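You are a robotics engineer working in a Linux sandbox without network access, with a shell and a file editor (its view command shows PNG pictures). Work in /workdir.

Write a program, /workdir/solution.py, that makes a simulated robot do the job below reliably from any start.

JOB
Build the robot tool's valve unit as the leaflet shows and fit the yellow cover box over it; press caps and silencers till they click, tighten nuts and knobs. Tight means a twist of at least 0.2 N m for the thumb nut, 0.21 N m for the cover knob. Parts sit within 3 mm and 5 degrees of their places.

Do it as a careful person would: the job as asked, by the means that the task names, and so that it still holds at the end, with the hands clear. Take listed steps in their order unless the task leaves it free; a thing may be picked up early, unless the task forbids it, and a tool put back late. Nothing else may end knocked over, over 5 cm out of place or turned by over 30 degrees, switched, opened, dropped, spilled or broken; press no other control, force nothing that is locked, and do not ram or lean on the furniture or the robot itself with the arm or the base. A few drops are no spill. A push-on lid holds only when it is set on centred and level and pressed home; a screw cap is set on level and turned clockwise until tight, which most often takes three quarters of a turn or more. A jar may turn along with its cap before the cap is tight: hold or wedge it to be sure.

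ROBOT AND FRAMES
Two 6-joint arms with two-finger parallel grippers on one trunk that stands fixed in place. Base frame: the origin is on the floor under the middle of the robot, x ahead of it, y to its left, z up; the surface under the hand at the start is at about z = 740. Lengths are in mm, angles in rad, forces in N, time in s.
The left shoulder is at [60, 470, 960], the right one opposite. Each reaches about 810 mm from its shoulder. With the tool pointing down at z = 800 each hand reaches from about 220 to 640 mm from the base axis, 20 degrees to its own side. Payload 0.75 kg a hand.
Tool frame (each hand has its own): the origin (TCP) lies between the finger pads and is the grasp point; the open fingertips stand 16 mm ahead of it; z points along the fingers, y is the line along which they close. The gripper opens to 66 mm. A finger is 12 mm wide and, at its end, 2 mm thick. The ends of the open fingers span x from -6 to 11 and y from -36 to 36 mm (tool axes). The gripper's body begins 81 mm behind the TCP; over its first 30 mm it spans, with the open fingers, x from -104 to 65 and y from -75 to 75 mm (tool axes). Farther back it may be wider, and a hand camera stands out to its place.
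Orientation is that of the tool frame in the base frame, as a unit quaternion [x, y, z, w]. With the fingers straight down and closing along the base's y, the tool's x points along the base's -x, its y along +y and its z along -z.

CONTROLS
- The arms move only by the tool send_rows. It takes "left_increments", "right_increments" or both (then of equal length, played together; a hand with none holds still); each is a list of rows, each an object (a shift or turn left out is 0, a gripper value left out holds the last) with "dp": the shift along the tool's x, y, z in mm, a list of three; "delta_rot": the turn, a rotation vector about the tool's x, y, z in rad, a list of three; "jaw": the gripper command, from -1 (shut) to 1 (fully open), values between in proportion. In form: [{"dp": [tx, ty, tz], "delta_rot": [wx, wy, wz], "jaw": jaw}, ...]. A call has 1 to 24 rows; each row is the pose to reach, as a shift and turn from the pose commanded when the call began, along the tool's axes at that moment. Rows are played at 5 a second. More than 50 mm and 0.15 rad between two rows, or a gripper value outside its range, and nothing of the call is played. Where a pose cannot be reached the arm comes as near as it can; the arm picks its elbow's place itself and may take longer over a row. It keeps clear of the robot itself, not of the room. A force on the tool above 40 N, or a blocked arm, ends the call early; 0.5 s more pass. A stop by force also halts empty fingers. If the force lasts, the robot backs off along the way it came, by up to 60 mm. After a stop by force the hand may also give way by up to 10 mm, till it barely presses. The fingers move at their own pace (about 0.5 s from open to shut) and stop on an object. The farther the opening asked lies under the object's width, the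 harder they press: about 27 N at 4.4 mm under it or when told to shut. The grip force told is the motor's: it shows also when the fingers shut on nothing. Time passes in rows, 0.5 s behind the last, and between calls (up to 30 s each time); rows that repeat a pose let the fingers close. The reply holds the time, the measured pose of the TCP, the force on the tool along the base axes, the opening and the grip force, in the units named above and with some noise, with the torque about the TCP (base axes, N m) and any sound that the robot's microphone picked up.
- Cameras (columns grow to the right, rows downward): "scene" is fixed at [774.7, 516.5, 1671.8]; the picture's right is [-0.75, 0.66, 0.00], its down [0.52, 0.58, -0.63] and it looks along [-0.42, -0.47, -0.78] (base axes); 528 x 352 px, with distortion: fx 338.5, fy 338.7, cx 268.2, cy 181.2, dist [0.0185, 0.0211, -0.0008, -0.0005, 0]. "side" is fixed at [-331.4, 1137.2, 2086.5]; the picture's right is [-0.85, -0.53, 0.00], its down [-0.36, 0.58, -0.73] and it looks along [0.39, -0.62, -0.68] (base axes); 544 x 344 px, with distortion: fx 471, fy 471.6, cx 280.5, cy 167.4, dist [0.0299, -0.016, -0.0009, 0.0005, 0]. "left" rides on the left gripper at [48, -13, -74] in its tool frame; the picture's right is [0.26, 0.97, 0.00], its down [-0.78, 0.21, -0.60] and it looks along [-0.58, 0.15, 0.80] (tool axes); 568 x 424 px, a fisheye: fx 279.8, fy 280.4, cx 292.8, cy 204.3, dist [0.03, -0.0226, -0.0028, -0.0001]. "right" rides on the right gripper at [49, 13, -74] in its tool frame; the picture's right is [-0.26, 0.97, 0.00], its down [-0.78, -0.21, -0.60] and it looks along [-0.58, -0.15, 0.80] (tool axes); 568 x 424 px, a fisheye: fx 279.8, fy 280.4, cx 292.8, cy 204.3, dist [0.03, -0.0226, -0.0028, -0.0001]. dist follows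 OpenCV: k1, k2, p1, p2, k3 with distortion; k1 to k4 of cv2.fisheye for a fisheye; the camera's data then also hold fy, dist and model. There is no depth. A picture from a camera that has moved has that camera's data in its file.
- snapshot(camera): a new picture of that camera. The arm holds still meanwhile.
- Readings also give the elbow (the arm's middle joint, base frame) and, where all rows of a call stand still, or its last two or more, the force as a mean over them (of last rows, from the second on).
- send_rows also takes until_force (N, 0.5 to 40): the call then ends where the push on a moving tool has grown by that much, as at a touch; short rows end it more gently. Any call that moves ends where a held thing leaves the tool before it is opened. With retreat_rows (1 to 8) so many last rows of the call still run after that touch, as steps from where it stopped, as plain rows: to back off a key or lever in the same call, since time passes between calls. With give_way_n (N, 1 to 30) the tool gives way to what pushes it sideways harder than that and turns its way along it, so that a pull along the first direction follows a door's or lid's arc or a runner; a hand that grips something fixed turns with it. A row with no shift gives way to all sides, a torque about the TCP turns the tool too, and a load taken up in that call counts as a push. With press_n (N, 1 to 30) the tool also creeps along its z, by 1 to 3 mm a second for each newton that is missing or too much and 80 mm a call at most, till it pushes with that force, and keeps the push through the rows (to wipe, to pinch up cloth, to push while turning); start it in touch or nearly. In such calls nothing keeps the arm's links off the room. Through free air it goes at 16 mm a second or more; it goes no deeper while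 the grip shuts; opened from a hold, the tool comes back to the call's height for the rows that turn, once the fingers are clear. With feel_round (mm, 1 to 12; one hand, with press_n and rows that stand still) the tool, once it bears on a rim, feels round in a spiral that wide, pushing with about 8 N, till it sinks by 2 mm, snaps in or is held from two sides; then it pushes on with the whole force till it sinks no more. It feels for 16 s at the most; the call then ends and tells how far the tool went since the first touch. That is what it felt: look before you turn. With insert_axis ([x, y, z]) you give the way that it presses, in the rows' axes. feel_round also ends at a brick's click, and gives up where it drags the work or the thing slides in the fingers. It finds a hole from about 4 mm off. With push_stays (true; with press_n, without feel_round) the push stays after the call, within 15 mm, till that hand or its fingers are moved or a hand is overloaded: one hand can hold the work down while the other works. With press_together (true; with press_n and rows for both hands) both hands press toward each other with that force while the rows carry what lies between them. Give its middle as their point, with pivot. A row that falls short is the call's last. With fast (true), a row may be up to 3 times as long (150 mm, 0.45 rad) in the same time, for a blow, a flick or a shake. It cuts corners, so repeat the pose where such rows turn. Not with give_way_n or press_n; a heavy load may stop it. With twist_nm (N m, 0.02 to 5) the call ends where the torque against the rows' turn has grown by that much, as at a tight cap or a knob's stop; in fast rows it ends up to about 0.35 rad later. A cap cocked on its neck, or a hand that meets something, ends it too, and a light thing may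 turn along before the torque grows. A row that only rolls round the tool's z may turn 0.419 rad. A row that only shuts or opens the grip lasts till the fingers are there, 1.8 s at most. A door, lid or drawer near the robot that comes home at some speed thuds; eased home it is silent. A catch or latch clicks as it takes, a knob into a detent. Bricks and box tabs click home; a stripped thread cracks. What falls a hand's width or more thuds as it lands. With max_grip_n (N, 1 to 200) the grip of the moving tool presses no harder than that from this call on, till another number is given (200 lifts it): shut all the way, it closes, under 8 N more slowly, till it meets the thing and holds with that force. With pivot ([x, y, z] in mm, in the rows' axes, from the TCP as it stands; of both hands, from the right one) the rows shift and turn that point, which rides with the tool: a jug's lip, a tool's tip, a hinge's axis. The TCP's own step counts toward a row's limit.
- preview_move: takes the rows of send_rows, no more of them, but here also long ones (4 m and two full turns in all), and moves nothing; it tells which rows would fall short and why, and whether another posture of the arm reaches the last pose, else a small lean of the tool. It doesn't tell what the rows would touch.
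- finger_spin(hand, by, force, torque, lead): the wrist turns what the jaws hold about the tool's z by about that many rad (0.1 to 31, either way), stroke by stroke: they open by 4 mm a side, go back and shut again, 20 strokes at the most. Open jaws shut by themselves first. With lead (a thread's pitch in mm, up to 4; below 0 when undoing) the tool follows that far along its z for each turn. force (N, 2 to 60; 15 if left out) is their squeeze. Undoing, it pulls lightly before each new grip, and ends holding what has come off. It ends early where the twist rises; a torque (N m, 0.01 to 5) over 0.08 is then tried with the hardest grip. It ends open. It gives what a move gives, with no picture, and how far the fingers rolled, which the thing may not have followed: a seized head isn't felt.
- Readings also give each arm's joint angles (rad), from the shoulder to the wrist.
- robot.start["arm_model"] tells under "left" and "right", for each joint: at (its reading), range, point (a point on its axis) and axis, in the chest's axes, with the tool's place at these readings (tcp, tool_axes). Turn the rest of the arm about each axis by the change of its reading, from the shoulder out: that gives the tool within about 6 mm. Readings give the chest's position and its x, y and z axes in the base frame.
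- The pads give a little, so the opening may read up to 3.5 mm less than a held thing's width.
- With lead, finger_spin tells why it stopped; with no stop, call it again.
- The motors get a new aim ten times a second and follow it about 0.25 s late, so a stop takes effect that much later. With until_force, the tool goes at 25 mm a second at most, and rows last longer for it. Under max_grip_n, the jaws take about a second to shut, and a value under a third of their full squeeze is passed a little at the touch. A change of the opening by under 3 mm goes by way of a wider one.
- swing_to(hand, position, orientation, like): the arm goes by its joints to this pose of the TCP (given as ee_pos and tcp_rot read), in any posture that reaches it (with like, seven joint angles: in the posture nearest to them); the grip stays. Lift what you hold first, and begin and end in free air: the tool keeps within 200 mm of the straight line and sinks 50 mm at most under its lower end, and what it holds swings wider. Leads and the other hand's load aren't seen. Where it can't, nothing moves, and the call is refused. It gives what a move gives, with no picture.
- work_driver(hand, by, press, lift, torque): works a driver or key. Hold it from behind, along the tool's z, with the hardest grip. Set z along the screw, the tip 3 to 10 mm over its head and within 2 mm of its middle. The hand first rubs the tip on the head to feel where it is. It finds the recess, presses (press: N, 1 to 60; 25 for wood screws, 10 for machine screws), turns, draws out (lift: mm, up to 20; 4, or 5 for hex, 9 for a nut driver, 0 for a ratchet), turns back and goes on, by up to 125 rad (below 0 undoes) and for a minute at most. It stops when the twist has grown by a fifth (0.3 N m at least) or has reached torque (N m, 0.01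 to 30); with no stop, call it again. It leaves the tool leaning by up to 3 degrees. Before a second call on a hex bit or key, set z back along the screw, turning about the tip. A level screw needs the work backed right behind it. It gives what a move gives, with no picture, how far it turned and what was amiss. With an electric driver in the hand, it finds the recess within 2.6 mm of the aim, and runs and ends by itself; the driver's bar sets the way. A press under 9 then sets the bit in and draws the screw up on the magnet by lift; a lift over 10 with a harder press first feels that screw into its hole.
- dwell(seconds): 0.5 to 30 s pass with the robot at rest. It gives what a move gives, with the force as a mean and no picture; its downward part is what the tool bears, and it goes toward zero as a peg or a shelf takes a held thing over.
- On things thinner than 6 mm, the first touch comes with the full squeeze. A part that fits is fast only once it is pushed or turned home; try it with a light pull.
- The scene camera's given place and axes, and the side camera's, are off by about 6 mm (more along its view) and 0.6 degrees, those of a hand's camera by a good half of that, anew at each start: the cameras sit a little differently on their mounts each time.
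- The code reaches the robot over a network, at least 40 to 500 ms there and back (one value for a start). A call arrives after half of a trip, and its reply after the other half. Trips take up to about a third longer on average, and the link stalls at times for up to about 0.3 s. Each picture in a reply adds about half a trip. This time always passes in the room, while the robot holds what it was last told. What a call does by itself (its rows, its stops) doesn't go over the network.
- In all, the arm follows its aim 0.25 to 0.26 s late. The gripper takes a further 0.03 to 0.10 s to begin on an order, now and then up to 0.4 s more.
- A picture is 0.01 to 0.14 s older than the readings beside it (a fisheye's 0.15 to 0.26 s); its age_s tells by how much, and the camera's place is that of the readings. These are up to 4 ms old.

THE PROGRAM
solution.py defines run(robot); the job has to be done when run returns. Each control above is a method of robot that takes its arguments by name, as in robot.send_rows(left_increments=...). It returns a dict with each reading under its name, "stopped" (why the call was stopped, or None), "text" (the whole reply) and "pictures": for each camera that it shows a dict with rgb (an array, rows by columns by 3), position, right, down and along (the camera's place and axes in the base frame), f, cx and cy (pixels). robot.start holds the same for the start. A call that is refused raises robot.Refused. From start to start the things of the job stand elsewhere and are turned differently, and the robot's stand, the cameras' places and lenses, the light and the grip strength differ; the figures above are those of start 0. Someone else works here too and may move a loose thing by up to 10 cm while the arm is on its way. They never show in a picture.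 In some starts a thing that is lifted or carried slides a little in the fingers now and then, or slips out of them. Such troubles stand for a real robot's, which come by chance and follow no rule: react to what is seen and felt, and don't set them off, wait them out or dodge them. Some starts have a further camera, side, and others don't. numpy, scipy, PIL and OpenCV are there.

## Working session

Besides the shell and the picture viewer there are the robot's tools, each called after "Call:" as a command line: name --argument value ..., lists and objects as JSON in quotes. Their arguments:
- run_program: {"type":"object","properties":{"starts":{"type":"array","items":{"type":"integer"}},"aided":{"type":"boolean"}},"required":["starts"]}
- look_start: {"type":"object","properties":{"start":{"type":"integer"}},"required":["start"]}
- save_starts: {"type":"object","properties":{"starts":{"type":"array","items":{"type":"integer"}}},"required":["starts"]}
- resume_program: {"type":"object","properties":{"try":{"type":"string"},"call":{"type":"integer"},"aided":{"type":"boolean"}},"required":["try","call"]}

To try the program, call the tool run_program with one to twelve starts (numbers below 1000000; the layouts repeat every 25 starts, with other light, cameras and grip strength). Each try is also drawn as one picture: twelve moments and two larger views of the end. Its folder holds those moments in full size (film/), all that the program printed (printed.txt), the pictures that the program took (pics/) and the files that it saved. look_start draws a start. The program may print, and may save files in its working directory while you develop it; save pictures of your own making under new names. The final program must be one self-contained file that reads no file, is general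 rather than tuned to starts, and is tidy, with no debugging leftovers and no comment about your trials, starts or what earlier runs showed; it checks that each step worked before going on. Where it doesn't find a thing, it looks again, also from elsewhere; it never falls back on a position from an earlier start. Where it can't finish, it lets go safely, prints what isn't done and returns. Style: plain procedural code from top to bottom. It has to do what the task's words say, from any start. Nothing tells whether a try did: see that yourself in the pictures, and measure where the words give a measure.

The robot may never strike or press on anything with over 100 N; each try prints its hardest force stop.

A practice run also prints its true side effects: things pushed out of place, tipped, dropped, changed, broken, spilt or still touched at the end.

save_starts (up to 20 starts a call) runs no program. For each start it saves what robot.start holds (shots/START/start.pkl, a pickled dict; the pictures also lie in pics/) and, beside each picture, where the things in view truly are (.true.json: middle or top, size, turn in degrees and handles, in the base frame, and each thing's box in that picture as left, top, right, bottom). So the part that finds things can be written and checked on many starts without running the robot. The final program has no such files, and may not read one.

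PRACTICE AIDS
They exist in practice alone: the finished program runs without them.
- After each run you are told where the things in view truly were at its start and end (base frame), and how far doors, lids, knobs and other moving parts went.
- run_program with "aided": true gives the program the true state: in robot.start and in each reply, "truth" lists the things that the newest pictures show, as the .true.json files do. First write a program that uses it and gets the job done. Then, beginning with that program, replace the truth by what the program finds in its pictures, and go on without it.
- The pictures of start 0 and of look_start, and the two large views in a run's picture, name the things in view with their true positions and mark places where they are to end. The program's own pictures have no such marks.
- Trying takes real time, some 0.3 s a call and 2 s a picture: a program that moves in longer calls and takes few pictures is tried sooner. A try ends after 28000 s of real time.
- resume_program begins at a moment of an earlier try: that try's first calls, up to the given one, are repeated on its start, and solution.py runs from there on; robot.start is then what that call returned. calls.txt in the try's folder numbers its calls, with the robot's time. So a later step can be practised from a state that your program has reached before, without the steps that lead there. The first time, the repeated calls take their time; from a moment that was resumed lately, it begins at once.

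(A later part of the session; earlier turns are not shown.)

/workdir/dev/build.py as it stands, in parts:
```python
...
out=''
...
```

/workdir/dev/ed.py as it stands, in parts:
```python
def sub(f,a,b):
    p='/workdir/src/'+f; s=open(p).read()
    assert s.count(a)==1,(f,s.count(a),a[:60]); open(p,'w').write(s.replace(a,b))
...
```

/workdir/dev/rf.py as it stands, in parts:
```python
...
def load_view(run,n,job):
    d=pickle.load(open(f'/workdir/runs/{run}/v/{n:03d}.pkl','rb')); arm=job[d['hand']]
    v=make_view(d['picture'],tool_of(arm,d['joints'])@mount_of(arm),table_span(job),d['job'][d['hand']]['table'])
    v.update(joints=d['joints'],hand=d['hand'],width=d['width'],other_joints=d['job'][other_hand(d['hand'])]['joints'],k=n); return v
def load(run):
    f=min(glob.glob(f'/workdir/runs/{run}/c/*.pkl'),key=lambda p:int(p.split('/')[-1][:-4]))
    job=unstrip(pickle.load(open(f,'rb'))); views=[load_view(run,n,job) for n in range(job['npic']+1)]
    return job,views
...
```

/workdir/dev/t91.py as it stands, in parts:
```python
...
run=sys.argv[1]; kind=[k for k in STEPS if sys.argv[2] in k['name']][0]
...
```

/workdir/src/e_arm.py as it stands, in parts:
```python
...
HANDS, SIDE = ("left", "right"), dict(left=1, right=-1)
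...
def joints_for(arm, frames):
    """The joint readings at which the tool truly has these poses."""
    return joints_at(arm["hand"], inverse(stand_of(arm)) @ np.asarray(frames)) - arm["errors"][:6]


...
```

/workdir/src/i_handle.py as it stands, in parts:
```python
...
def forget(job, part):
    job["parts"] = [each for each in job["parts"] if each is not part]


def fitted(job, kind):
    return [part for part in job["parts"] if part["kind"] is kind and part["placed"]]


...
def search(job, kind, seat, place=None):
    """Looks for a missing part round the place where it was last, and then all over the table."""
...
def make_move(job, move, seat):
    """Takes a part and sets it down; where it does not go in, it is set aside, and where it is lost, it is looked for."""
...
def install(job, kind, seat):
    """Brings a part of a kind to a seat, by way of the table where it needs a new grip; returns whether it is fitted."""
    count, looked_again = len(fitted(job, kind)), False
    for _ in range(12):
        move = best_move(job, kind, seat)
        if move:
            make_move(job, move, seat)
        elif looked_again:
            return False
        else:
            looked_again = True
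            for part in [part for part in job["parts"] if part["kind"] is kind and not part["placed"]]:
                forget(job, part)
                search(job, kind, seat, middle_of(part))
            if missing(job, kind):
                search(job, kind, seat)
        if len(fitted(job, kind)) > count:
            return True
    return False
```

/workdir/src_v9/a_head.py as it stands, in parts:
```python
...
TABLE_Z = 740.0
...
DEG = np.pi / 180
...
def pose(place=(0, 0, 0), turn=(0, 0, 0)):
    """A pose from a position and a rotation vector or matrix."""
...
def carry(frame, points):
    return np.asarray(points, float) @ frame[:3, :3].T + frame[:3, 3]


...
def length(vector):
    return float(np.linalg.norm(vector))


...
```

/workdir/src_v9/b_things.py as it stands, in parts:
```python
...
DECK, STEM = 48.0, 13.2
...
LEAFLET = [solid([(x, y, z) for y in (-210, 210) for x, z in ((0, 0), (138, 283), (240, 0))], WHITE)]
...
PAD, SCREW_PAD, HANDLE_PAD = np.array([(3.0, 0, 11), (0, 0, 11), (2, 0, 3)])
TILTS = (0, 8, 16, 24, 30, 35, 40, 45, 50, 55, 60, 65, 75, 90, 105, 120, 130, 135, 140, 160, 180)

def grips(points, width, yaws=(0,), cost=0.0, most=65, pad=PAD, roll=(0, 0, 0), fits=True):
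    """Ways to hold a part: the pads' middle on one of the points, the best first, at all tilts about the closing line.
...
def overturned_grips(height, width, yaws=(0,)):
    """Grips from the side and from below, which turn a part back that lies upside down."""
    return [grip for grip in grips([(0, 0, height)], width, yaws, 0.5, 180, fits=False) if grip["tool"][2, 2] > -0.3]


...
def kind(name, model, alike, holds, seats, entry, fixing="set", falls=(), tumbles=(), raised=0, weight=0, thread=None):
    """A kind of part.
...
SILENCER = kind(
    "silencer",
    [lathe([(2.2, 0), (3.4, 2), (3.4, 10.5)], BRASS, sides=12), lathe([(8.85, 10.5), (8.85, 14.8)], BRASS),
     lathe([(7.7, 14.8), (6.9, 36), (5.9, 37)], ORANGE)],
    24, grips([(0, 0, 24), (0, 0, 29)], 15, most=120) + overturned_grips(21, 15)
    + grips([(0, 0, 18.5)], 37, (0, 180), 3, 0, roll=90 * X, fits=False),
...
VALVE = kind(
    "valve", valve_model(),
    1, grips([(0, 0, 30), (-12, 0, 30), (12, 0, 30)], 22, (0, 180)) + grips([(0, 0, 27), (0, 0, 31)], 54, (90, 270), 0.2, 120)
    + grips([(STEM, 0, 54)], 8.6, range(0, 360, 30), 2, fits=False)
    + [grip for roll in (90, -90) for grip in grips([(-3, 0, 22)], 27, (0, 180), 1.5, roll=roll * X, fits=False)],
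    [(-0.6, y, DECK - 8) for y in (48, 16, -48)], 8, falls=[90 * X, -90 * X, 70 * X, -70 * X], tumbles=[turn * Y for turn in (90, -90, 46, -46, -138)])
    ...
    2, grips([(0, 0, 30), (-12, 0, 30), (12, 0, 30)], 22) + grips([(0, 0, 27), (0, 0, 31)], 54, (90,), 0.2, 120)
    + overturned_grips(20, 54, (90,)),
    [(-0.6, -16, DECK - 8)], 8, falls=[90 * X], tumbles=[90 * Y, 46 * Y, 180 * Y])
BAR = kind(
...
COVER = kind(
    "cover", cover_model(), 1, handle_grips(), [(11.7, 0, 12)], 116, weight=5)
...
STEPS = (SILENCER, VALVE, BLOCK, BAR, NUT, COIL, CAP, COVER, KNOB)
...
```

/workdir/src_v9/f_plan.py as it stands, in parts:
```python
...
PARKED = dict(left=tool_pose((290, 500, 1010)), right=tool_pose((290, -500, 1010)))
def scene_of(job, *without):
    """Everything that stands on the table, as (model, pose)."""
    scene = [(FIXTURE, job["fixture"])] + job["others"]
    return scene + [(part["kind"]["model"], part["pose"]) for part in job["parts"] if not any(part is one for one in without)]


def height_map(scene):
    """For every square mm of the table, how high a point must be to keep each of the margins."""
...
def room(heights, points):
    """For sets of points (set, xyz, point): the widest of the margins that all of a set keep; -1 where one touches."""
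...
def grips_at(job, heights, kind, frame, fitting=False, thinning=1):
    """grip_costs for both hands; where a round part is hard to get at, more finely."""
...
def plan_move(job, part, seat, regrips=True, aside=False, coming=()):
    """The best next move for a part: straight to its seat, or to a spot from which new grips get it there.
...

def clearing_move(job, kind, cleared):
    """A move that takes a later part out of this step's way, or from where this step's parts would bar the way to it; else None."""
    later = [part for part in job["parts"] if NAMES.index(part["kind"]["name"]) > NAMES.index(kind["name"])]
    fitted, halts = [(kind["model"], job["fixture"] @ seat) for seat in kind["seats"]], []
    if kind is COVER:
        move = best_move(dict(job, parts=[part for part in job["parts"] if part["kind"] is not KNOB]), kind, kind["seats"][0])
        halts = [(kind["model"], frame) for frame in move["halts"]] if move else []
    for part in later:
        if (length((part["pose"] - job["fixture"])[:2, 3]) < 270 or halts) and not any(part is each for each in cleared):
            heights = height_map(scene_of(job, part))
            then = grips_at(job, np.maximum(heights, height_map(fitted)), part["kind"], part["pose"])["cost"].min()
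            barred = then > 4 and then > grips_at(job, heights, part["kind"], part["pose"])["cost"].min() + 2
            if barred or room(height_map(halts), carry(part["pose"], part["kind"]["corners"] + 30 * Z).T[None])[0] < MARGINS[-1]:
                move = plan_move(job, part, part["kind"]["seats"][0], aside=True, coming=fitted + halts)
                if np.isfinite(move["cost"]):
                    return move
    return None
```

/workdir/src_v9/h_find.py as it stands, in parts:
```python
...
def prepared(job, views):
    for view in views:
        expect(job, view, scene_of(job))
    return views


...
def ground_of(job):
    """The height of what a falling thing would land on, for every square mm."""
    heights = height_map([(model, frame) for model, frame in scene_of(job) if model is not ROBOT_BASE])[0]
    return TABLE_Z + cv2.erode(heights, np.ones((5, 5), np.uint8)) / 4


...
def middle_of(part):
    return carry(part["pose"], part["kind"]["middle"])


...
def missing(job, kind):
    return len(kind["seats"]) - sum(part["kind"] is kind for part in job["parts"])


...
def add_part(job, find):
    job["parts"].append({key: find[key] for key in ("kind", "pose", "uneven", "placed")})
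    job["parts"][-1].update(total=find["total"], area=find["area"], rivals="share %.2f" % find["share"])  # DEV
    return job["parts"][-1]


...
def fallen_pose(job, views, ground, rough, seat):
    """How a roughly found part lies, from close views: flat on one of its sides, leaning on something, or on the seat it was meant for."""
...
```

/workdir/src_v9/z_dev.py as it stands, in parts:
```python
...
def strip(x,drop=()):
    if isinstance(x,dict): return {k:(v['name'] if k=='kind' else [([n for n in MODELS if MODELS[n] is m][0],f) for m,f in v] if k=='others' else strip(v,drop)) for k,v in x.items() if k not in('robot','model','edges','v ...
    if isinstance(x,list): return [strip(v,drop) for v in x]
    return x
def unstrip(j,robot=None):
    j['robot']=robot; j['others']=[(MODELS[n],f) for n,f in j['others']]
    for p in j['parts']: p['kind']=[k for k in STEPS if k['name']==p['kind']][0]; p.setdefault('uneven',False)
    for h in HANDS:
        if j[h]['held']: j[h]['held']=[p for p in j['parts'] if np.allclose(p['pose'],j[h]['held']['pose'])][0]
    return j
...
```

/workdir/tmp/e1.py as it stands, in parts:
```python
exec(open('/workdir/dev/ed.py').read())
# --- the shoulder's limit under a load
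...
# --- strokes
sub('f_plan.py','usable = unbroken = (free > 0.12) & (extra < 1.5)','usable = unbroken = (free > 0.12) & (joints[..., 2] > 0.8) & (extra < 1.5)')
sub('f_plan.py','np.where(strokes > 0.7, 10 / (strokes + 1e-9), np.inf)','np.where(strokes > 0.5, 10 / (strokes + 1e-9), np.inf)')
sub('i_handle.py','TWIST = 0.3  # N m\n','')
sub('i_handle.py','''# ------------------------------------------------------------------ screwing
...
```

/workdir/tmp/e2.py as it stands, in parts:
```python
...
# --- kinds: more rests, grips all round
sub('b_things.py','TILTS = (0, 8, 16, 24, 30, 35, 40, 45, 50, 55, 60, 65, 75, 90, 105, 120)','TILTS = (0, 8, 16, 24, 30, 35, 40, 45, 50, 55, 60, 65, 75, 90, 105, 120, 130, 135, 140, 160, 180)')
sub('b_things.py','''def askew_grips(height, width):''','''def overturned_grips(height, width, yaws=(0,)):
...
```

```bash
cd /workdir && cat src/h_find.py
```

```text
# ------------------------------------------------------------------ finding things by their colours

GRAIN, FLOOR_STEP, SINK = 3, 4.0, 0.02


def expect(job, view, scene):
    """Notes in a view, at a coarse grain, the depth and paint of the robot and of the things already known."""
    arm, other = job[view["hand"]], job[other_hand(view["hand"])]
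    pixels = np.moveaxis(np.mgrid[0:view["rgb"].shape[1]:GRAIN, 0:view["rgb"].shape[0]:GRAIN], 0, -1)
    view["ways"] = np.float32(rays(view, pixels))
    robot = [own_fingers(job, view)] + whole_arm(arm, view["joints"])[:2] + whole_arm(other, view["other_joints"])
    depth, paint, _ = trace(view, robot, view["ways"].reshape(-1, 3))
    hidden = np.isfinite(depth).reshape(pixels.shape[:2]) | ~in_picture(view, pixels)
    view["depth"] = np.where(cv2.dilate(np.uint8(hidden), np.ones((3, 3), np.uint8)), np.float32(0), np.float32(np.inf))
    view["paint"] = np.uint8(paint).reshape(hidden.shape)
    expect_also(view, scene)


def prepared(job, views):
    for view in views:
        expect(job, view, scene_of(job))
    return views


def in_front(view, model, frame):
    """The coarse pixels in which a thing would hide what is expected, with its depth and paint there."""
    corners = unit(carry(frame, np.concatenate([piece["corners"] for piece in model])) - view["pose"][:3, 3])
    middle = unit(corners.mean(0))
    near = np.nonzero(view["ways"] @ np.float32(middle) > (corners @ middle).min() - 0.001)
    depth, paint, _ = trace(view, [(model, frame)], view["ways"][near])
    nearer = depth < view["depth"][near]
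    return (near[0][nearer], near[1][nearer]), depth[nearer], paint[nearer]


def expect_also(view, scene):
    for model, frame in scene:
        pixels, depth, paint = in_front(view, model, frame)
        view["depth"][pixels], view["paint"][pixels] = depth, OTHER if model is LEAFLET else paint


def support(views, model, frame):
    """How much the pictures speak for a thing at a pose, and how many pixels of it they show."""
    total = area = 0.0
    for view in views:
        pixels, _, paint = in_front(view, model, frame)
        cells = view["cell"][GRAIN * pixels[1], GRAIN * pixels[0]]
        total += GRAIN ** 2 * (ODDS[cells, paint] - ODDS[cells, view["paint"][pixels]]).sum()
        area += GRAIN ** 2 * len(paint)
    return dict(total=total, area=area)


def sample(view, points):
    """For points in the room: their colour cells, the odds of what was expected there, and how many pixels a square mm takes."""
    pixels, out = project(view, points), points - view["pose"][:3, 3]
    coarse = tuple(np.clip(pixels[..., k] / GRAIN + 0.5, 0, view["depth"].shape[k] - 1).astype(int) for k in (0, 1))
    square, cells = np.einsum("...i,...i", out, out), cells_at(view, pixels)
    return cells, ODDS[cells, view["paint"][coarse]], (square < (view["depth"][coarse] + 3) ** 2) * view["focal"][0] ** 2 / square


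def evidence(views, surface, frames):
    """A quick estimate of the support for each of several poses that lie close together."""
    normals = surface["normals"] @ frames[0, :3, :3].T
    paints = np.where((surface["paints"] == METAL) & (normals[:, 2] < 0.6), MIRROR, surface["paints"])
    total = np.zeros(len(frames))
    for view in views:
        facing = (normals * unit(view["pose"][:3, 3] - carry(frames[0], surface["points"]))).sum(1)
        front = facing > 0.05
        cells, expected, scale = sample(view, surface["points"][front] @ frames[:, :3, :3].transpose(0, 2, 1) + frames[:, None, :3, 3])
        total += (scale * (ODDS[cells, paints[front]] - expected)) @ (surface["areas"] * facing)[front]
    return total


def ground_of(job):
    """The height of what a falling thing would land on, for every square mm."""
    heights = height_map([(model, frame) for model, frame in scene_of(job) if model is not ROBOT_BASE])[0]
    return TABLE_Z + cv2.erode(heights, np.ones((5, 5), np.uint8)) / 4


def ground_under(ground, points):
    return ground[tuple(np.clip(points[..., k] - MAP_LOW[k] + 0.5, 0, MAP_SHAPE[k] - 1).astype(int) for k in (0, 1))]


def laid(ground, surface, frames):
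    """The poses raised or lowered till the surface touches the ground."""
    points = surface["points"] @ frames[:, :3, :3].transpose(0, 2, 1) + frames[:, None, :3, 3]
    return frames - np.multiply.outer((points[..., 2] - ground_under(ground, points)).min(1), np.outer((0, 0, 1, 0), (0, 0, 0, 1)))


def climb(views, surface, frame, steps, axes=(Z,), ground=None):
    """Shifts a pose and turns it about some axes, by ever finer steps, to where the evidence is best. On a ground it tends to lie low."""
    centre = surface["points"].mean(0)
    reach = np.linalg.norm(surface["points"] - centre, axis=1).max()
    moves = np.array([(x, y, 0, 0, 0, 0) for x in (0, -1, 1) for y in (0, -1, 1)] + [(0, 0, 0, *(sign * axis / reach)) for axis in axes for sign in (1, -1)])
    for step in steps:
        for _ in range(16):
            frames = np.array([shifted(turned(frame, move[3:], carry(frame, centre)), move[:3]) for move in moves * step])
            frames = frames if ground is None else laid(ground, surface, frames)
            merits, lift = evidence(views, surface, frames), frames[:, 2] @ np.append(centre, 1)
            best = np.argmax(merits - SINK * abs(merits[0]) * (lift - lift[0]))
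            frame = frames[best]
            if best == 0:
                break
    return frame


def likely_poses(views, kind, rest, count, ground=None):
    """The poses on the table, or on a ground above it, at which all pictures show a kind's paints instead of what was expected."""
    low, high = views[0]["span"]
    grid = np.moveaxis(np.mgrid[low[0]:high[0]:FLOOR_STEP, low[1]:high[1]:FLOOR_STEP], 0, -1)
    shown = kind["skin"]["areas"] * np.maximum(kind["skin"]["normals"] @ rest[2, :3] + 0.15, 0)
    middle = np.average(carry(rest, kind["skin"]["points"]), 0, shown)
    points = np.dstack([grid, middle[2] + (np.full(grid.shape[:2], TABLE_Z) if ground is None else ground_under(ground, grid))])
    odds = ODDS[:, np.bincount(kind["skin"]["paints"], shown, OTHER + 1) > 0.25 * shown.sum()].max(1)
    total, area = np.zeros((2,) + grid.shape[:2], np.float32)
    for view in views:
        near = np.linalg.norm(grid - view["pose"][:2, 3], axis=-1) < 420
        cells, expected, scale = sample(view, points[near])
        total[near] += scale * (odds[cells] - expected)
        area[near] += scale
    half = np.sqrt(3 * np.average((carry(rest, kind["skin"]["points"]) - middle) ** 2, 0, shown))[:2]
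    steps = 1 if kind["round"] and rest[2, 2] > 0.9 else int(max(12, 2.5 * half.max() / half.min()))
    reach = int(length(half) / FLOOR_STEP) + 1
    around = np.moveaxis(np.mgrid[-reach:reach + 1, -reach:reach + 1], 0, -1) * FLOOR_STEP
    prints = [np.clip((half - abs(around @ turn[:2, :2])) / FLOOR_STEP + 0.5, 0, 1).prod(-1)
              for turn in about(2, np.arange(steps) * np.pi / steps)]
    merits = np.array([cv2.filter2D(total / (area + 0.3), -1, each / each.sum(), borderType=cv2.BORDER_CONSTANT) for each in prints])
    merit, frames = merits.max(0), []
    while len(frames) < count and merit.max() > 0.25:
        cell = np.unravel_index(np.argmax(merit), merit.shape)
        yaw = np.argmax(merits[:, cell[0], cell[1]]) * np.pi / steps
        frames.append(pose(points[cell], Z * yaw) @ pose(-middle) @ rest)
        merit[(abs((grid - grid[cell]) @ about(2, yaw)[:2, :2]) < half + 10).all(-1)] = 0
    return frames


def showing(views, kind, frame):
    """The few views that show most of a part."""
    areas = np.array([sample(view, carry(frame, kind["skin"]["points"][::5]))[2].mean() for view in views])
    return [views[k] for k in np.argsort(-areas)[:6] if areas[k] > 0.15 * areas.max()]


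def upward(surface, frame):
    return {key: values[surface["normals"] @ frame[2, :3] > 0.4] for key, values in surface.items()}


def settled(views, kind, frame):
    """The best pose near a likely one, tried at all turns and both ways round."""
    views, turning = showing(views, kind, frame), len(kind["turns"]) < 24 or frame[2, 2] < 0.9
    if frame[2, 2] < 0.9:
        top = upward(kind["skin"], frame)
        middle = carry(frame, top["points"].mean(0))
        frames = np.array([shifted(turned(frame, Z * yaw * DEG, middle), (x, y, 0))
                           for yaw in range(0, 360, 15) for x in (0, -6, 6) for y in (0, -6, 6)])
        frame = frames[np.argmax(evidence(views, top, frames))]
    tries = [climb(views, kind["skin"], frame, (3, 1.5, 0.7), (Z,) if turning else ())]
    if len(kind["turns"]) == 1 and frame[2, 2] > 0.9:
        flipped = turned(tries[0], Z * np.pi, carry(tries[0], kind["middle"]))
        tries += [flipped, climb(views, kind["skin"], flipped, (3, 1.5, 0.7))]
        tries.append(turned(tries[2], Z * np.pi, carry(tries[2], kind["middle"])))
    tries = [dict(support(views, kind["model"], frame), pose=frame) for frame in tries]
    return dict(max(tries, key=lambda each: each["total"]), kind=kind, views=views, uneven=False, placed=False,
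                tries=tries,  # DEV
                )


def middle_of(part):
    return carry(part["pose"], part["kind"]["middle"])


def resting_leeway(part, shift, rise, turn):
    """How a part may be off as it rests: it keeps its height and tilt unless it lies on something."""
    kind, frame = part["kind"], part["pose"]
    tilt, rise = (0.4 * DEG, rise) if not part["uneven"] else (4 * DEG, 3)
    turning = len(kind["turns"]) < 24 or frame[2, 2] < 0.9
    return leeway(pose(middle_of(part)), (shift, shift, rise), (tilt, tilt, turn if turning else 0.001))


def polished(job, views, part):
    """A part with its pose made finer by the edges that several views show, the share of them that were found, and each view's fit."""
    frame, prior = part["pose"], resting_leeway(part, 5, 0.1, 8 * DEG)
    fits = [fit(view, part["kind"]["model"], frame, [own_fingers(job, view)] + scene_of(job), prior, (7, 3.5, 2)) for view in views]
    weights, pull = np.diag(prior["spread"] ** -2.0), np.zeros(6)
    for found in fits:
        if found["share"] > 0.55:
            weight = np.linalg.inv(found["doubt"] + np.diag([0.7] * 3 + [0.3 * DEG] * 3) ** 2)
            weights, pull = weights + weight, pull + weight @ gaps(inverse(prior["frame"]) @ found["pose"] @ inverse(frame) @ prior["frame"])
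    change = np.linalg.solve(weights, pull) * (1 if part["uneven"] else np.array([1, 1, 0, 0, 0, 1]))
    return dict(part, pose=shifted(turned(frame, change[3:], prior["frame"][:3, 3]), change[:3]), fits=fits,
                share=np.average([found["share"] for found in fits], weights=[found["edge_count"] + 0.1 for found in fits]))


def missing(job, kind):
    return len(kind["seats"]) - sum(part["kind"] is kind for part in job["parts"])


def worth(find):
    """A find's support, less where its edges do not show, as with a shadow."""
    return find["total"] * min(find.get("share", 1) / 0.65, 1) ** 2


def convincing(find):
    return worth(find) > 0.5 * find["area"] + 30


def add_part(job, find):
    job["parts"].append({key: find[key] for key in ("kind", "pose", "uneven", "placed")})
    job["parts"][-1].update(total=find["total"], area=find["area"], rivals="share %.2f" % find["share"])  # DEV
    return job["parts"][-1]


def find_parts(job, views, kinds):
    """Adds the missing parts of these kinds to the job, the best seen first; each explains away its own pixels."""
    finds = [settled(views, kind, frame) for kind in kinds if missing(job, kind) for rest in kind["rests"]
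             for frame in likely_poses(views, kind, rest, sum(missing(job, each) for each in kinds) + 2)]
    while finds := [find for find in finds if missing(job, find["kind"]) and convincing(find)]:
        best = max(finds, key=worth)
        if "share" not in best:
            best.update(polished(job, best["views"][:4], best))
            continue
        found = [(best["kind"]["model"], add_part(job, best)["pose"])]
        if best["kind"] is BAR and not any(model is BAR_REST for model, _ in job["others"]):
            job["others"].append((BAR_REST, best["pose"]))
            found.append(job["others"][-1])
        for view in views:
            expect_also(view, found)
        finds = [find for find in finds if length(middle_of(find) - middle_of(best)) > 16]
        for find in finds:
            if length(middle_of(find) - middle_of(best)) < 250:
                find.update(support(find["views"], find["kind"]["model"], find["pose"]))


def fallen_finds(views, ground, kind):
    """Rough finds of a part that may lie on anything in any way, the best first and one for each place."""
    finds = []
    for rest in [np.eye(4)] + kind["lying"]:
        for frame in likely_poses(views, kind, rest, 3, ground):
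            near = showing(views, kind, frame)
            frame = climb(near, kind["skin"], frame, (3, 1.5), (X, Y, Z), ground)
            finds.append(dict(support(near, kind["model"], frame), kind=kind, pose=frame, placed=False))
    finds = sorted((find for find in finds if find["total"] > 0.3 * find["area"] + 15), key=worth, reverse=True)
    return [find for rank, find in enumerate(finds) if all(length(middle_of(find) - middle_of(each)) > 30 for each in finds[:rank])]


def fallen_pose(job, views, ground, rough, seat):
    """How a roughly found part lies, from close views: flat on one of its sides, leaning on something, or on the seat it was meant for."""
    kind, middle, guesses = rough["kind"], middle_of(rough), []
    rugged = np.ptp(ground_under(ground, 1.2 * (carry(rough["pose"], kind["skin"]["points"]) - middle) + middle)) > 2
    for rest in [np.eye(4)] + kind["lying"]:
        yaws = np.arange(0, 360, 360 if len(kind["turns"]) == 24 and abs(rest[2, 2]) > 0.9 else 12) * DEG
        tries = [climb(views, kind["skin"], pose(middle, Z * yaw) @ pose(-carry(rest, kind["middle"])) @ rest,
                       (3, 1.5, 0.7) if kind["round"] else (4, 2), (), ground) for yaw in yaws]
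        merits = np.array([evidence(views, kind["skin"], each[None])[0] for each in tries])
        for _ in range(min(len(yaws), 2 + kind["round"])):
            best = np.argmax(merits)
            merits[np.cos(yaws - yaws[best]) > 0.5] = -np.inf
            guesses.append((climb(views, kind["skin"], tries[best], (3, 1.5, 0.7), (Z,), ground), False))
            if rugged:
                guesses.append((climb(views, kind["skin"], guesses[-1][0], (3, 1.5, 0.7), (X, Y, Z), ground), True))
    if length((middle - seat[:3, 3])[:2]) < 25:
        guesses += [(shifted(seat, Z * height), True) for height in np.linspace(0, kind["entry"], 3)]
    finds = [polished(job, views, dict(kind=kind, pose=frame, uneven=uneven, placed=False)) for frame, uneven in guesses]
    for find in finds:
        backing = [support([view], kind["model"], found["pose"]) for view, found in zip(views, find["fits"])]
        find.update({key: sum(each[key] for each in backing) for key in ("total", "area")})
        edges = (0.4 + find["share"]) * (1 + sum(found["count"] for found in find["fits"])) ** 0.3
        find["merit"] = find["total"] * edges * (1 - 0.03 * find["uneven"] + 0.01 * find["pose"][2, 2])
    fallen_pose.finds = finds  # DEV
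    return max(finds, key=lambda each: each["merit"])


def find_fallen(job, views, kind, seat):
    """Looks closely at what may be a missing part in these views; returns the part, added to the job, or None."""
    ground = ground_of(job)
    for rough in fallen_finds(prepared(job, views), ground, kind)[:3] if views else []:
        say("   rough", middle_of(rough), "mean %.1f" % (rough["total"] / rough["area"]), rough["area"])  # DEV
        job["parts"].append(rough)
        close = views_round(job, middle_of(rough), 130 + np.ptp(kind["corners"], axis=0).max())
        job["parts"].pop()
        found = fallen_pose(job, prepared(job, close) or showing(views, kind, rough["pose"]), ground, rough, seat)
        say("   close", middle_of(found), "tilt %.0f" % (angle_between(found["pose"][:3, 2], Z) / DEG), "mean %.1f" % (found["total"] / found["area"]), "share %.2f" % found["share"], found["uneven"])  # DEV
        if convincing(found):
            return add_part(job, found)
    return None


def find_fittings(job, views):
    """Finds the edge of the robot's own base, the white rack beside the fixture and the leaflet behind it."""
    fits = [fit(view, ROBOT_BASE[:1], np.eye(4), [own_fingers(job, view)], leeway(np.eye(4), (8, 0.01, 0.01), 1e-4), (14, 7, 3, 2))
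            for view in views if view["pose"][0, 3] < 290]
    job["others"] = [(ROBOT_BASE, pose(X * np.median([each["pose"][0, 3] for each in fits if each["share"] > 0.6 and each["count"] > 30] or [0])))]
    say("base", job["others"][0][1][0, 3])  # DEV
    prepared(job, views)
    for model, offset, spacing in ((RACK, (93.5, 300, 0), 7), (LEAFLET, (265, -20, 0), 16)):
        found = climb(views, upward(skin(model, spacing), np.eye(4)), job["fixture"] @ pose(offset), (24, 12, 6, 3, 1.5))
        say("fitting", gaps(inverse(job["fixture"]) @ found)[[0, 1, 5]] / [1, 1, DEG])  # DEV
        job["others"].append((model, found))
        for view in views:
            expect_also(view, job["others"][-1:])


FAMILIES = ((COVER,), (BAR,), (BLOCK, VALVE), (NUT, SILENCER, CAP), (COIL, KNOB))
```

```bash
cd /workdir && cat dev/t91.py; cat > dev/t93.py <<'EOF'
import sys; sys.path.insert(0,'/workdir/dev')
from rf import *
def state(run,n0,n1,kind,p):
    d=pickle.load(open(f'/workdir/runs/{run}/v/{n1:03d}.pkl','rb')); job=unstrip(d['job'])
    job['parts'].pop()
    views=prepared(job,[load_view(run,n,job) for n in range(n0,n1+1)])
    rough=dict(kind=kind,pose=pose(np.array(p)-kind['middle']))
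    f=fallen_pose(job,views,ground_of(job),rough,job['fixture']@kind['seats'][0])
    part=add_part(job,f); pickle.dump(strip(job),open(f'/workdir/tmp/stuck_{run[-3:]}.pkl','wb'))
    return job,part
for a in (('038_start742',36,38,SILENCER,(440,420,749)),('038_start729',51,53,VALVE,(672,133,751))):
    job,part=state(*a); k=part['kind']
    print(part['pose'],middle_of(part)); print([(m is LEAFLET,f[:3,3]) for m,f in job['others']])
    def c(*wo):
        g=grips_at(job,height_map(scene_of(job,part,*wo)),k,part['pose']); return g['cost'].min(1)
    print('all',c())
    for q in job['parts']:
        if q is not part and length(middle_of(q)-middle_of(part))<170: print(q['kind']['name'],middle_of(q),q['placed'],c(q))
    print('none',c(*job['parts']))
    job['others']=[o for o in job['others'] if o[0] is not LEAFLET]
    print('none, no leaflet',c(*job['parts']),c())
EOF
python dev/t93.py
```

```text
# re-run the close look for a fallen part: RUN kind first-last@x,y,z ...
exec(open('/workdir/dev/rf.py').read())
run=sys.argv[1]; kind=[k for k in STEPS if sys.argv[2] in k['name']][0]
for a in sys.argv[3:]:
    r,p=a.split('@'); n0,n1=map(int,r.split('-')); p=np.array(eval(p),float)
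    job=unstrip(pickle.load(open(f'/workdir/runs/{run}/v/{n1:03d}.pkl','rb'))['job'])
    job['parts']=[q for q in job['parts'] if not(q['kind'] is kind and length(middle_of(q)-p)<25)]
    views=[load_view(run,n,job) for n in range(n0,n1+1)]
    for v in views: expect(job,v,scene_of(job))
    rough=dict(kind=kind,pose=pose(p-kind['middle']))
    f=fallen_pose(job,views,ground_of(job),rough,pose())
    print(a,'->',middle_of(f).round(1),'tilt %.0f'%np.degrees(np.arccos(f['pose'][2,2])),'sh %.2f'%f['share'],'mean %.1f'%(f['total']/f['area']))
    for g in S.fallen_pose.finds: print('      %s tilt %.0f total %.0f sh %.2f n %d'%((middle_of(g)).round(1),np.degrees(np.arccos(np.clip(g['pose'][2,2],-1,1))),g['total'],g['share'],g['uneven']))
[[  0.09  -0.02  -1.   458.59]
 [ -0.    -1.     0.02 419.64]
 [ -1.     0.    -0.09 750.16]
 [  0.     0.     0.     1.  ]] [440.17 420.04 748.55]
[(False, array([-5.39, -0.  , -0.  ])), (False, array([518.38, 305.76, 740.  ])), (True, array([706.55, -27.82, 740.  ])), (False, array([252.14, 245.89, 752.  ]))]
all [inf inf]
valve [411.85 406.19 774.05] False [0.53  inf]
cap [346.32 292.6  745.99] False [inf inf]
coil [416.16 252.47 752.  ] False [inf inf]
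coil [350.   501.07 752.  ] False [inf inf]
none [0.53  inf]
none, no leaflet [0.53  inf] [inf inf]
[[ -0.92   0.     0.39 659.28]
 [ -0.39  -0.    -0.92 164.94]
 [  0.    -1.     0.   750.69]
 [  0.     0.     0.     1.  ]] [672.58 133.6  750.69]
[(False, array([3.65, 0.  , 0.  ])), (False, array([532.62, 302.04, 740.  ])), (True, array([707.48, -81.18, 740.  ])), (False, array([404.44, 293.36, 752.  ]))]
all [inf inf]
coil [606.58 136.09 752.  ] False [inf inf]
none [inf inf]
none, no leaflet [inf inf] [inf inf]
```

```bash
cd /workdir && cat > dev/t94.py <<'EOF'
import sys; sys.path.insert(0,'/workdir/dev')
from rf import *
job=unstrip(pickle.load(open('/workdir/tmp/stuck_729.pkl','rb'))); part=job['parts'][-1]
H=height_map(scene_of(job,part)); H0=height_map(scene_of(job,*job['parts'])); H00=height_map([])
for name,g in dict(a=grips([(0,0,27),(0,0,22),(0,0,16)],54,(90,270),0.2,160),b=grips([(STEM,0,54)],8.6,range(0,360,30),2,160),c=[grip for roll in (90, -90) for grip in grips([(-3, 0, 22)], 27, (0, 180), 1.5, roll=roll * X, fits=False)]).items():
    k=dict(VALVE,grips=g)
    for h in (H,H0,H00):
        r=grips_at(job,h,k,part['pose']); ok=np.isfinite(r['cost']); print(name,r['cost'][ok],r['lean'][ok]/DEG)
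EOF
python dev/t94.py; grep -n "part valve\|plan valve\|SLIP" runs/038_start729/trace.txt | cut -c1-200; sed -n 1,140p src/e_arm.py
```

```text
a [13.65 13.56  9.51  9.87  4.53  8.22  7.91  3.67  3.69  3.86] [45. 50. 45. 45. 50. 40. 40. 45. 50. 40.]
a [7.55 7.46 9.51 7.27 3.23 7.22 6.91 2.97 2.99 2.86] [45. 50. 45. 45. 50. 40. 40. 45. 50. 40.]
a [7.55 7.46 7.21 7.27 3.23 2.95 7.22 6.91 2.97 2.99 2.65 2.86] [45. 50. 45. 45. 50. 45. 40. 40. 45. 50. 45. 40.]
b [] []
b [] []
b [] []
c [] []
c [] []
c [] []
76:part valve           [590.2  44.6 751. ] yaw -39 LYING mean 2.49 area 7560 share 0.84
78:part valve           [317.  398.6 774. ] yaw -109  mean 1.93 area 3600 share 0.90
79:part valve           [731.  193.8 774. ] yaw 68  mean 1.35 area 3726 share 0.87
93:== plan valve left cost 17.7 REGRIP w 27 tilt 24>24 [569.  18. 751.] [250. -80. 751.] 43.0 43.0 stroke 0
126:== plan valve left cost 17.4 REGRIP w 27 tilt 24>24 [570.  22. 751.] [250. -80. 751.] 43.0 43.0 stroke 0
198:== plan valve left cost 1.1 final w 54 tilt 0>0 [317. 398. 740.] [439.  48. 780.] 66.0 64.0 stroke 0
228:== plan valve right cost 7.9 final w 54 tilt 45>45 [250. -80. 751.] [439.  16. 780.] 66.0 64.0 stroke 0
260:== plan valve left cost 10.8 REGRIP w 54 tilt 45>45 [731. 194. 740.] [ 250. -140.  740.] 66.0 66.0 stroke 0
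275:   SLIPPED or stuck


# ------------------------------------------------------------------ the arms' geometry and its calibration

HANDS, SIDE = ("left", "right"), dict(left=1, right=-1)
SHOULDER = dict(left=np.array([60.0, 470, 960]), right=np.array([60.0, -470, 960]))
UPPER_ARM, FOREARM, HAND_LENGTH = np.array([60.0, 0, 300]), 300.0, 199.7
JOINT_LOW = np.array([-2.6, -1.2, 0.36, -1.5, 0.12, -2.95])
JOINT_HIGH = np.array([2.6, 1.2217, 3.0, 1.5, 2.17, 2.95])
LONGEST_LEVER, STRAIGHT_ELBOW = 640.0, 0.22

# What an arm's readings may be off by: six joints, the camera's shift and turn, the shoulder's shift and lean.
ERROR_SPREAD = np.array([1.0 * DEG] * 3 + [2.5 * DEG] * 3 + [2.0, 2.0, 3.0] + [0.35 * DEG] * 3 + [4.5, 2.5, 1.2] + [0.3 * DEG] * 2)


def other_hand(hand):
    return HANDS[hand == "left"]


def tool_at(hand, joints):
    """The tool's pose as the robot reads it at these joint angles."""
    upper = about(2, joints[..., 0]) @ about(1, joints[..., 1])
    fore = upper @ about(1, joints[..., 2])
    frames = np.zeros(joints.shape[:-1] + (4, 4))
    frames[..., :3, :3] = fore @ about(2, joints[..., 3]) @ about(1, joints[..., 4]) @ about(2, joints[..., 5])
    frames[..., :3, 3] = SHOULDER[hand] + upper @ UPPER_ARM + FOREARM * fore[..., 2] + HAND_LENGTH * frames[..., :3, 2]
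    frames[..., 3, 3] = 1
    return frames


def joints_at(hand, frames):
    """The joint angles for tool poses as read; too far away, the elbow comes out straight."""
    wrist = frames[..., :3, 3] - HAND_LENGTH * frames[..., :3, 2] - SHOULDER[hand]
    upper, crook = length(UPPER_ARM), np.arctan2(UPPER_ARM[0], UPPER_ARM[2])
    bend = np.arccos(np.clip(((wrist ** 2).sum(-1) - upper ** 2 - FOREARM ** 2) / (2 * upper * FOREARM), -1, 1))
    swing = np.arctan2(wrist[..., 1], wrist[..., 0])
    lean = (np.arctan2(np.hypot(wrist[..., 0], wrist[..., 1]), wrist[..., 2])
            - np.arctan2(FOREARM * np.sin(bend), upper + FOREARM * np.cos(bend)))
    rest = np.swapaxes(about(2, swing) @ about(1, lean + bend), -1, -2) @ frames[..., :3, :3]
    return np.stack([swing, lean - crook, bend + crook, np.arctan2(rest[..., 1, 2], rest[..., 0, 2]),
                     np.arccos(np.clip(rest[..., 2, 2], -1, 1)), np.arctan2(rest[..., 2, 1], -rest[..., 2, 0])], -1)


def stand_of(arm):
    shoulder, errors = SHOULDER[arm["hand"]], arm["errors"]
    return pose(shoulder + errors[12:15], (errors[15], errors[16], 0)) @ pose(-shoulder)


def mount_of(arm):
    return arm["mount"] @ pose(arm["errors"][6:9], arm["errors"][9:12])


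def tool_of(arm, joints=None):
    """Where the tool truly is, now or at these joint readings."""
    return stand_of(arm) @ tool_at(arm["hand"], (arm["joints"] if joints is None else joints) + arm["errors"][:6])


def joints_for(arm, frames):
    """The joint readings at which the tool truly has these poses."""
    return joints_at(arm["hand"], inverse(stand_of(arm)) @ np.asarray(frames)) - arm["errors"][:6]


def load_of(arm):
    return arm["held"]["kind"]["weight"] if arm["held"] else 0


def slack(arm, frames):
    """By how many rad tool poses keep off the nearest joint limit; below zero they are out of reach.

    A load needs a well bent elbow, else the joints' friction reads as a force that stops the arm,
    and it must stay near enough to the shoulder to be lifted.
    """
    joints = joints_for(arm, frames)
    straightest = JOINT_LOW[2] - min(arm["errors"][2], 0) + 0.12 * load_of(arm)
    free = np.minimum(np.minimum(joints - JOINT_LOW, JOINT_HIGH - joints).min(-1), joints[..., 2] - straightest)
    lever = np.linalg.norm(np.asarray(frames)[..., :2, 3] - SHOULDER[arm["hand"]][:2], axis=-1)
    return np.minimum(free, (LONGEST_LEVER - lever) / 500) if load_of(arm) else free


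def sighting(found, view, centre, floor):
    """What a fit says of the camera's pose, with its weight; centre is where the fit's leeway was set."""
    blur = np.diag(np.repeat(floor, 3) ** 2)
    return dict(joints=view["joints"], seen=inverse(view["pose"]) @ found["pose"] @ centre, centre=centre,
                weight=np.linalg.cholesky(np.linalg.inv(found["doubt"] + blur)))


def misfits(arm, place):
    """For each of an arm's sightings, how badly it agrees with the arm's errors and this place of the fixture."""
    mount = mount_of(arm)
    rows = [gaps(inverse(sight["centre"]) @ mount @ sight["seen"]) @ sight["weight"] for sight in arm["finger_sights"]]
    if arm["sights"]:
        joints, seen, weight = (np.array([sight[key] for sight in arm["sights"]]) for key in ("joints", "seen", "weight"))
        fixture = pose((place[0], place[1], TABLE_Z), Z * place[2]) @ arm["sights"][0]["centre"]
        rows += list(np.einsum("ni,nij->nj", gaps(inverse(fixture) @ tool_of(arm, joints) @ mount @ seen), weight))
    return np.reshape(rows, (-1, 6))


def calibrate(job):
    """Finds both arms' errors and the fixture's place from all sightings."""
    size = len(ERROR_SPREAD)
    spread = np.concatenate([ERROR_SPREAD, ERROR_SPREAD, (40, 40, 0.12 * DEG)])
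    expected = np.concatenate([np.zeros(2 * size), job["fixture_guess"][:2], [0]])
    values = np.concatenate([job["left"]["errors"], job["right"]["errors"], job["fixture"][:2, 3], turn_of(job["fixture"])[2:]])
    for tolerance in (1e3, 20, 5, 5):
        normal, pull = np.diag(spread ** -2.0), (values - expected) / spread ** 2
        for first, hand in zip((0, size), HANDS):
            own = np.r_[first:first + size, 2 * size:2 * size + 3]
            tried = np.array([misfits(dict(job[hand], errors=each[:size]), each[size:])
                              for each in np.vstack([values[own], values[own] + np.diag(spread[own] / 1000)])])
            weight = np.repeat(1 / (1 + (tried[0] ** 2).sum(1) / tolerance ** 2), 6)
            slope = (tried[1:] - tried[0]).reshape(size + 3, -1) * 1000 / spread[own, None]
            normal[np.ix_(own, own)] += (slope * weight) @ slope.T
            pull[own] += slope @ (weight * tried[0].ravel())
        values = values - np.linalg.solve(normal, pull)
    job["left"]["errors"], job["right"]["errors"] = values[:size], values[size:2 * size]
    job["fixture"] = pose((values[-3], values[-2], TABLE_Z), Z * values[-1])


# ------------------------------------------------------------------ moving

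OPEN = 66.0
STIFFNESS = np.array([250e3, 250e3, 250e3, 80e3, 80e3, 80e3])  # N mm per rad
OWN_WEIGHT = np.array([0, 10, 6, 1.6, 1.6, 0])  # N at the tool that would bend each joint as the arm's own weight does


class Slipped(Exception):
    """The part has left the fingers."""


def read_pose(reply, hand):
    return pose(reply[hand + "_ee_pos"], Rotation.from_quat(reply[hand + "_tcp_rot"]).as_matrix())


def camera_pose(picture):
    axes = np.array([picture["right"], picture["down"], picture["along"]]).T
    return pose(picture["position"], Rotation.from_matrix(axes).as_matrix())


def new_arm(start, hand):
    read = read_pose(start, hand)
```

```bash
cd /workdir && cat > dev/mc.py <<'EOF'
# how often a part that fell near where it stood cannot be gripped
import sys; sys.path.insert(0,'/workdir/dev')
from rf import *
import collections
rng=np.random.default_rng(1); N=int(os.environ.get('N',2)); KIND=os.environ.get('KIND','')
stat=collections.defaultdict(lambda:np.zeros(3,int)); bad=[]
for s in map(int,sys.argv[1:]):
    job=unstrip(pickle.load(open(f'found_{s}.pkl','rb')))
    for h in HANDS: job[h].update(parked=True,joints=joints_for(job[h],PARKED[h]),held=None,width=66,opening=66)
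    for k in STEPS:
        ps=[p for p in job['parts'] if p['kind'] is k]
        if k is not COVER and KIND in k['name']:
          H0=height_map(scene_of(job,*[p for p in job['parts'] if not p['placed'] and p['kind'] is not COVER]))
          for p in ps:
            H=height_map(scene_of(job,p))
            for n in range(N):
                for _ in range(50):
                    rests=[np.eye(4)]+k['lying'][:2]*2+k['lying']; ri=rng.integers(len(rests)); rest=rests[ri]
                    F=pose((*(middle_of(p)[:2]+rng.normal(0,30,2)),TABLE_Z),Z*rng.uniform(0,7))@pose(-carry(rest,k['middle'])*(1,1,0))@rest
                    if room(H,(carry(F,k['skin']['points'])+Z).T[None])[0]>=0: break
                else: continue
                a=np.isfinite(grips_at(job,H,k,F)['cost']).any(); b=a or np.isfinite(grips_at(job,H0,k,F)['cost']).any()
                stat[k['name']]+=(1,not a,not b)
                if not b:
                    c=np.isfinite(grips_at(job,height_map([]),k,F)['cost']).any()
                    bad.append((s,k['name'],F)); print(s,k['name'],carry(F,k['middle']).round(),F[2,:3].round(1),'blocked' if c else 'unreachable',flush=True)
        for p,seat in zip(ps,k['seats']): p.update(pose=job['fixture']@seat,placed=True)
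for k,v in stat.items(): print(k,v)
pickle.dump(bad,open('bad_%s.pkl'%sys.argv[1],'wb'))
EOF
(N=3 python dev/mc.py 0 1 2 3 4 5 6 7 8 9 10 11 > tmp/mc1.txt &  N=3 python dev/mc.py 12 13 14 15 17 18 19 20 21 22 23 24 > tmp/mc2.txt; wait); cat tmp/mc1.txt tmp/mc2.txt
```

```text
1 blanking block [641.  99. 767.] [-1.  0.  0.] unreachable
2 valve [487. 543. 759.] [ 0.7  0.  -0.7] unreachable
2 clamp bar [193. 285. 744.] [0. 0. 1.] blocked
2 clamp bar [207. 361. 744.] [0. 0. 1.] blocked
3 valve [602. 239. 759.] [ 0.7  0.  -0.7] unreachable
3 valve [303. 410. 759.] [ 0.7  0.  -0.7] unreachable
3 coil [771. 224. 753.] [-1.  0.  0.] unreachable
4 valve [591.  14. 751.] [0. 1. 0.] blocked
4 valve [600.  86. 759.] [ 0.7  0.  -0.7] unreachable
4 valve [673. 167. 759.] [ 0.7  0.  -0.7] unreachable
5 blanking block [608. 147. 751.] [0. 1. 0.] unreachable
5 blanking block [553. 186. 767.] [-1.  0.  0.] unreachable
5 cap [571. -50. 749.] [-1.  0.  0.] blocked
5 knob [566.  19. 749.] [0. 0. 1.] blocked
5 knob [620. -35. 750.] [-0.  0. -1.] blocked
5 knob [564.  44. 752.] [-0.7  0.   0.7] blocked
6 blanking block [673. 526. 767.] [-1.  0.  0.] unreachable
6 clamp bar [220. 331. 744.] [0. 0. 1.] blocked
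6 clamp bar [220. 396. 744.] [0. 0. 1.] blocked
7 blanking block [ 559. -198.  767.] [-1.  0.  0.] unreachable
7 cap [ 263. -253.  749.] [-1.  0.  0.] blocked
8 valve [624. -51. 777.] [0.7 0.  0.7] blocked
8 valve [762. 316. 759.] [0.  0.9 0.3] unreachable
8 valve [729. 330. 759.] [ 0.7  0.  -0.7] unreachable
8 valve [745. 268. 759.] [ 0.7  0.  -0.7] unreachable
8 knob [555.  -6. 752.] [-0.7  0.   0.7] blocked
8 knob [595.  34. 755.] [-1.  0.  0.] blocked
8 knob [570.   4. 752.] [-0.7  0.   0.7] blocked
8 knob [618. -13. 755.] [-1.  0.  0.] blocked
8 knob [608.  10. 752.] [-0.7  0.   0.7] blocked
9 silencer [674. 102. 749.] [-1.   0.  -0.1] unreachable
9 valve [286. 314. 759.] [ 0.7  0.  -0.7] unreachable
9 coil [640.  32. 753.] [-1.  0.  0.] unreachable
9 knob [598. -48. 752.] [-0.7  0.   0.7] blocked
10 valve [474. 526. 759.] [ 0.7  0.  -0.7] unreachable
10 cap [207. 134. 749.] [-1.  0.  0.] blocked
10 knob [552. -30. 752.] [-0.7  0.   0.7] blocked
10 knob [590. -48. 750.] [-0.  0. -1.] blocked
11 valve [615. 212. 759.] [ 0.7  0.  -0.7] unreachable
11 blanking block [618.  96. 767.] [-1.  0.  0.] unreachable
11 cap [614. -48. 749.] [-1.  0.  0.] unreachable
silencer [72  1  1]
valve [108  13  13]
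blanking block [36  6  6]
clamp bar [36  4  4]
thumb nut [72  0  0]
coil [108   2   2]
cap [108   4   4]
knob [72 11 11]
12 blanking block [622.  39. 766.] [-0.7  0.   0.7] unreachable
12 blanking block [627.  17. 751.] [0. 1. 0.] blocked
12 blanking block [644. -18. 766.] [-0.7  0.   0.7] unreachable
12 clamp bar [187. 292. 744.] [0. 0. 1.] blocked
13 blanking block [683. 277. 751.] [0. 1. 0.] unreachable
13 blanking block [687. 265. 767.] [-1.  0.  0.] unreachable
13 knob [636.  84. 755.] [-1.  0.  0.] blocked
13 knob [635.  45. 755.] [-1.  0.  0.] blocked
13 knob [662.  73. 752.] [-0.7  0.   0.7] blocked
14 valve [406. 455. 759.] [ 0.7  0.  -0.7] unreachable
14 valve [613. 193. 759.] [ 0.7  0.  -0.7] unreachable
14 knob [618.   1. 752.] [-0.7  0.   0.7] blocked
14 knob [598.  54. 750.] [-0.  0. -1.] blocked
15 valve [659. 379. 759.] [ 0.7  0.  -0.7] unreachable
15 blanking block [363. 358. 767.] [-1.  0.  0.] unreachable
15 clamp bar [208. 156. 744.] [0. 0. 1.] blocked
15 coil [773. 256. 753.] [-1.  0.  0.] unreachable
15 cap [ 318. -103.  749.] [-1.  0.  0.] blocked
15 knob [ 572. -147.  755.] [-1.  0.  0.] blocked
17 valve [457. 200. 759.] [ 0.7  0.  -0.7] unreachable
17 thumb nut [548.   3. 753.] [-1.  0.  0.] blocked
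18 blanking block [700. 414. 767.] [-1.  0.  0.] unreachable
19 cap [201. -15. 749.] [-1.  0.  0.] blocked
19 knob [564.  72. 755.] [-1.  0.  0.] blocked
19 knob [588.  86. 755.] [-1.  0.  0.] blocked
19 knob [657.  62. 752.] [-0.7  0.   0.7] blocked
19 knob [609.  58. 752.] [-0.7  0.   0.7] blocked
20 blanking block [562. 212. 767.] [-1.  0.  0.] unreachable
20 knob [543.   0. 752.] [-0.7  0.   0.7] blocked
21 valve [639. 191. 759.] [ 0.7  0.  -0.7] unreachable
21 knob [597. -31. 755.] [-1.  0.  0.] blocked
22 silencer [678. 221. 749.] [-1.   0.  -0.1] blocked
22 valve [720. 430. 759.] [ 0.7  0.  -0.7] unreachable
22 blanking block [238. 371. 751.] [0. 1. 0.] blocked
22 thumb nut [630. -94. 753.] [-1.  0.  0.] blocked
22 thumb nut [620. -63. 753.] [-1.  0.  0.] unreachable
23 valve [654. 366. 759.] [ 0.7  0.  -0.7] unreachable
23 clamp bar [220. 190. 744.] [0. 0. 1.] blocked
24 silencer [588. -28. 749.] [-1.   0.  -0.1] blocked
silencer [72  2  2]
valve [108   7   7]
blanking block [36  9  9]
clamp bar [35  3  3]
thumb nut [72  4  3]
coil [108   1   1]
cap [108   2   2]
knob [72 12 12]
```

```bash
cd /workdir && cp -r src src_v10 && head -20 src/a_head.py && cat > tmp/e.py <<'EOF'
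exec(open('/workdir/dev/ed.py').read())
sub('b_things.py',"130, 135, 140, 160, 180)","130, 135, 140, 150, 160, 180)")
sub('b_things.py',"""    + grips([(STEM, 0, 54)], 8.6, range(0, 360, 30), 2, fits=False)
""","""    + grips([(STEM, 0, 54)], 8.6, range(0, 360, 30), 2, fits=False) + overturned_grips(22, 54, (90, 270)) + overturned_grips(22, 22, (0, 180))
""")
sub('b_things.py',"""    + overturned_grips(20, 54, (90,)),
""","""    + overturned_grips(20, 54, (90,)) + overturned_grips(22, 22)
    + [grip for roll in (90, -90) for grip in grips([(0, 0, 22)], 27, (0, 180), 1.5, roll=roll * X, fits=False)],
""")
sub('f_plan.py','''def clearing_move(job, kind, cleared):''','''def freeing_move(job, kind):
    """A move that sets a loose neighbour aside which keeps the hands from a part of this kind; else None."""
    loose = [part for part in job["parts"] if not part["placed"]]
    for part in [part for part in loose if part["kind"] is kind]:
        near = sorted(loose, key=lambda each: length(middle_of(each) - middle_of(part)))[1:6]
        for group in [[each] for each in near] + [near]:
            if np.isfinite(grips_at(job, height_map(scene_of(job, part, *group)), kind, part["pose"])["cost"]).any():
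                for neighbour in group:
                    move = plan_move(job, neighbour, neighbour["kind"]["seats"][-1], aside=True)
                    if np.isfinite(move["cost"]):
                        return move
    return None


def clearing_move(job, kind, cleared):''')
sub('i_handle.py','''        elif looked_again:
            return False
        else:
            looked_again = True
            for part in [part for part in job["parts"] if part["kind"] is kind and not part["placed"]]:
                forget(job, part)
                search(job, kind, seat, middle_of(part))
            if missing(job, kind):
                search(job, kind, seat)
''','''        elif not looked_again:
            looked_again = True
            for part in [part for part in job["parts"] if part["kind"] is kind and not part["placed"]]:
                forget(job, part)
                search(job, kind, seat, middle_of(part))
            if missing(job, kind):
                search(job, kind, seat)
        elif move := freeing_move(job, kind):
            make_move(job, move, move["part"]["kind"]["seats"][-1])
        else:
            return False
''')
EOF
python tmp/e.py && python dev/build.py && cat > dev/t95.py <<'EOF'
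import sys; sys.path.insert(0,'/workdir/dev')
import dry; from dry import *
for s in (742,729):
    dry.JOB=job=unstrip(pickle.load(open(f'stuck_{s}.pkl','rb'))); job['clicked']=True
    k=job['parts'][-1]['kind']; out.clear(); t=time.time()
    S.search=lambda *a:None; S.forget=lambda *a:None
    print(s,S.install(job,k,k['seats'][len(fitted(job,k))]),out,time.time()-t)
EOF
python dev/t95.py
```

```text
"""Builds the valve unit as the leaflet shows it and fits the cover over it.

Every part is modelled as a few convex solids. The hand cameras find parts, the
fixture and the part in the hand by fitting these models to the pictures, so each
move is made relative to what is seen. Lengths are in mm, angles in rad.
"""
import contextlib
import functools
import itertools
import re

import cv2
import numpy as np
from scipy.spatial import ConvexHull
from scipy.spatial.transform import Rotation

cv2.setNumThreads(1)

TABLE_Z = 740.0
TABLE_SPAN = np.array([(-225.0, -635), (490, 635)])  # from the fixture
2206 lines
742 False ['| alve l0>0@230,-9(6.6)', '| ncerL l5>5@350,200(13.9)', '| ncerL l45>50(7.7)', '| ncer r16>16(2.3)', '| ncer r16>16(2.0)', '| ncer r16>16(2.0)', '| ncer r16>16(2.0)', '| ncer r16>16(2.0)', '| ncer r16>16(2.0)', '| ncer r16>16(2.0)', '| ncer r16>16(2.0)'] 6.276278972625732
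729 True ['| alveL l50>50@269,120(28.6)', '| alveL l0>0@280,160(15.5)', '| alveL l40>50@249,-140(10.0)', '| alve r0>0(2.1)'] 6.124017953872681
```

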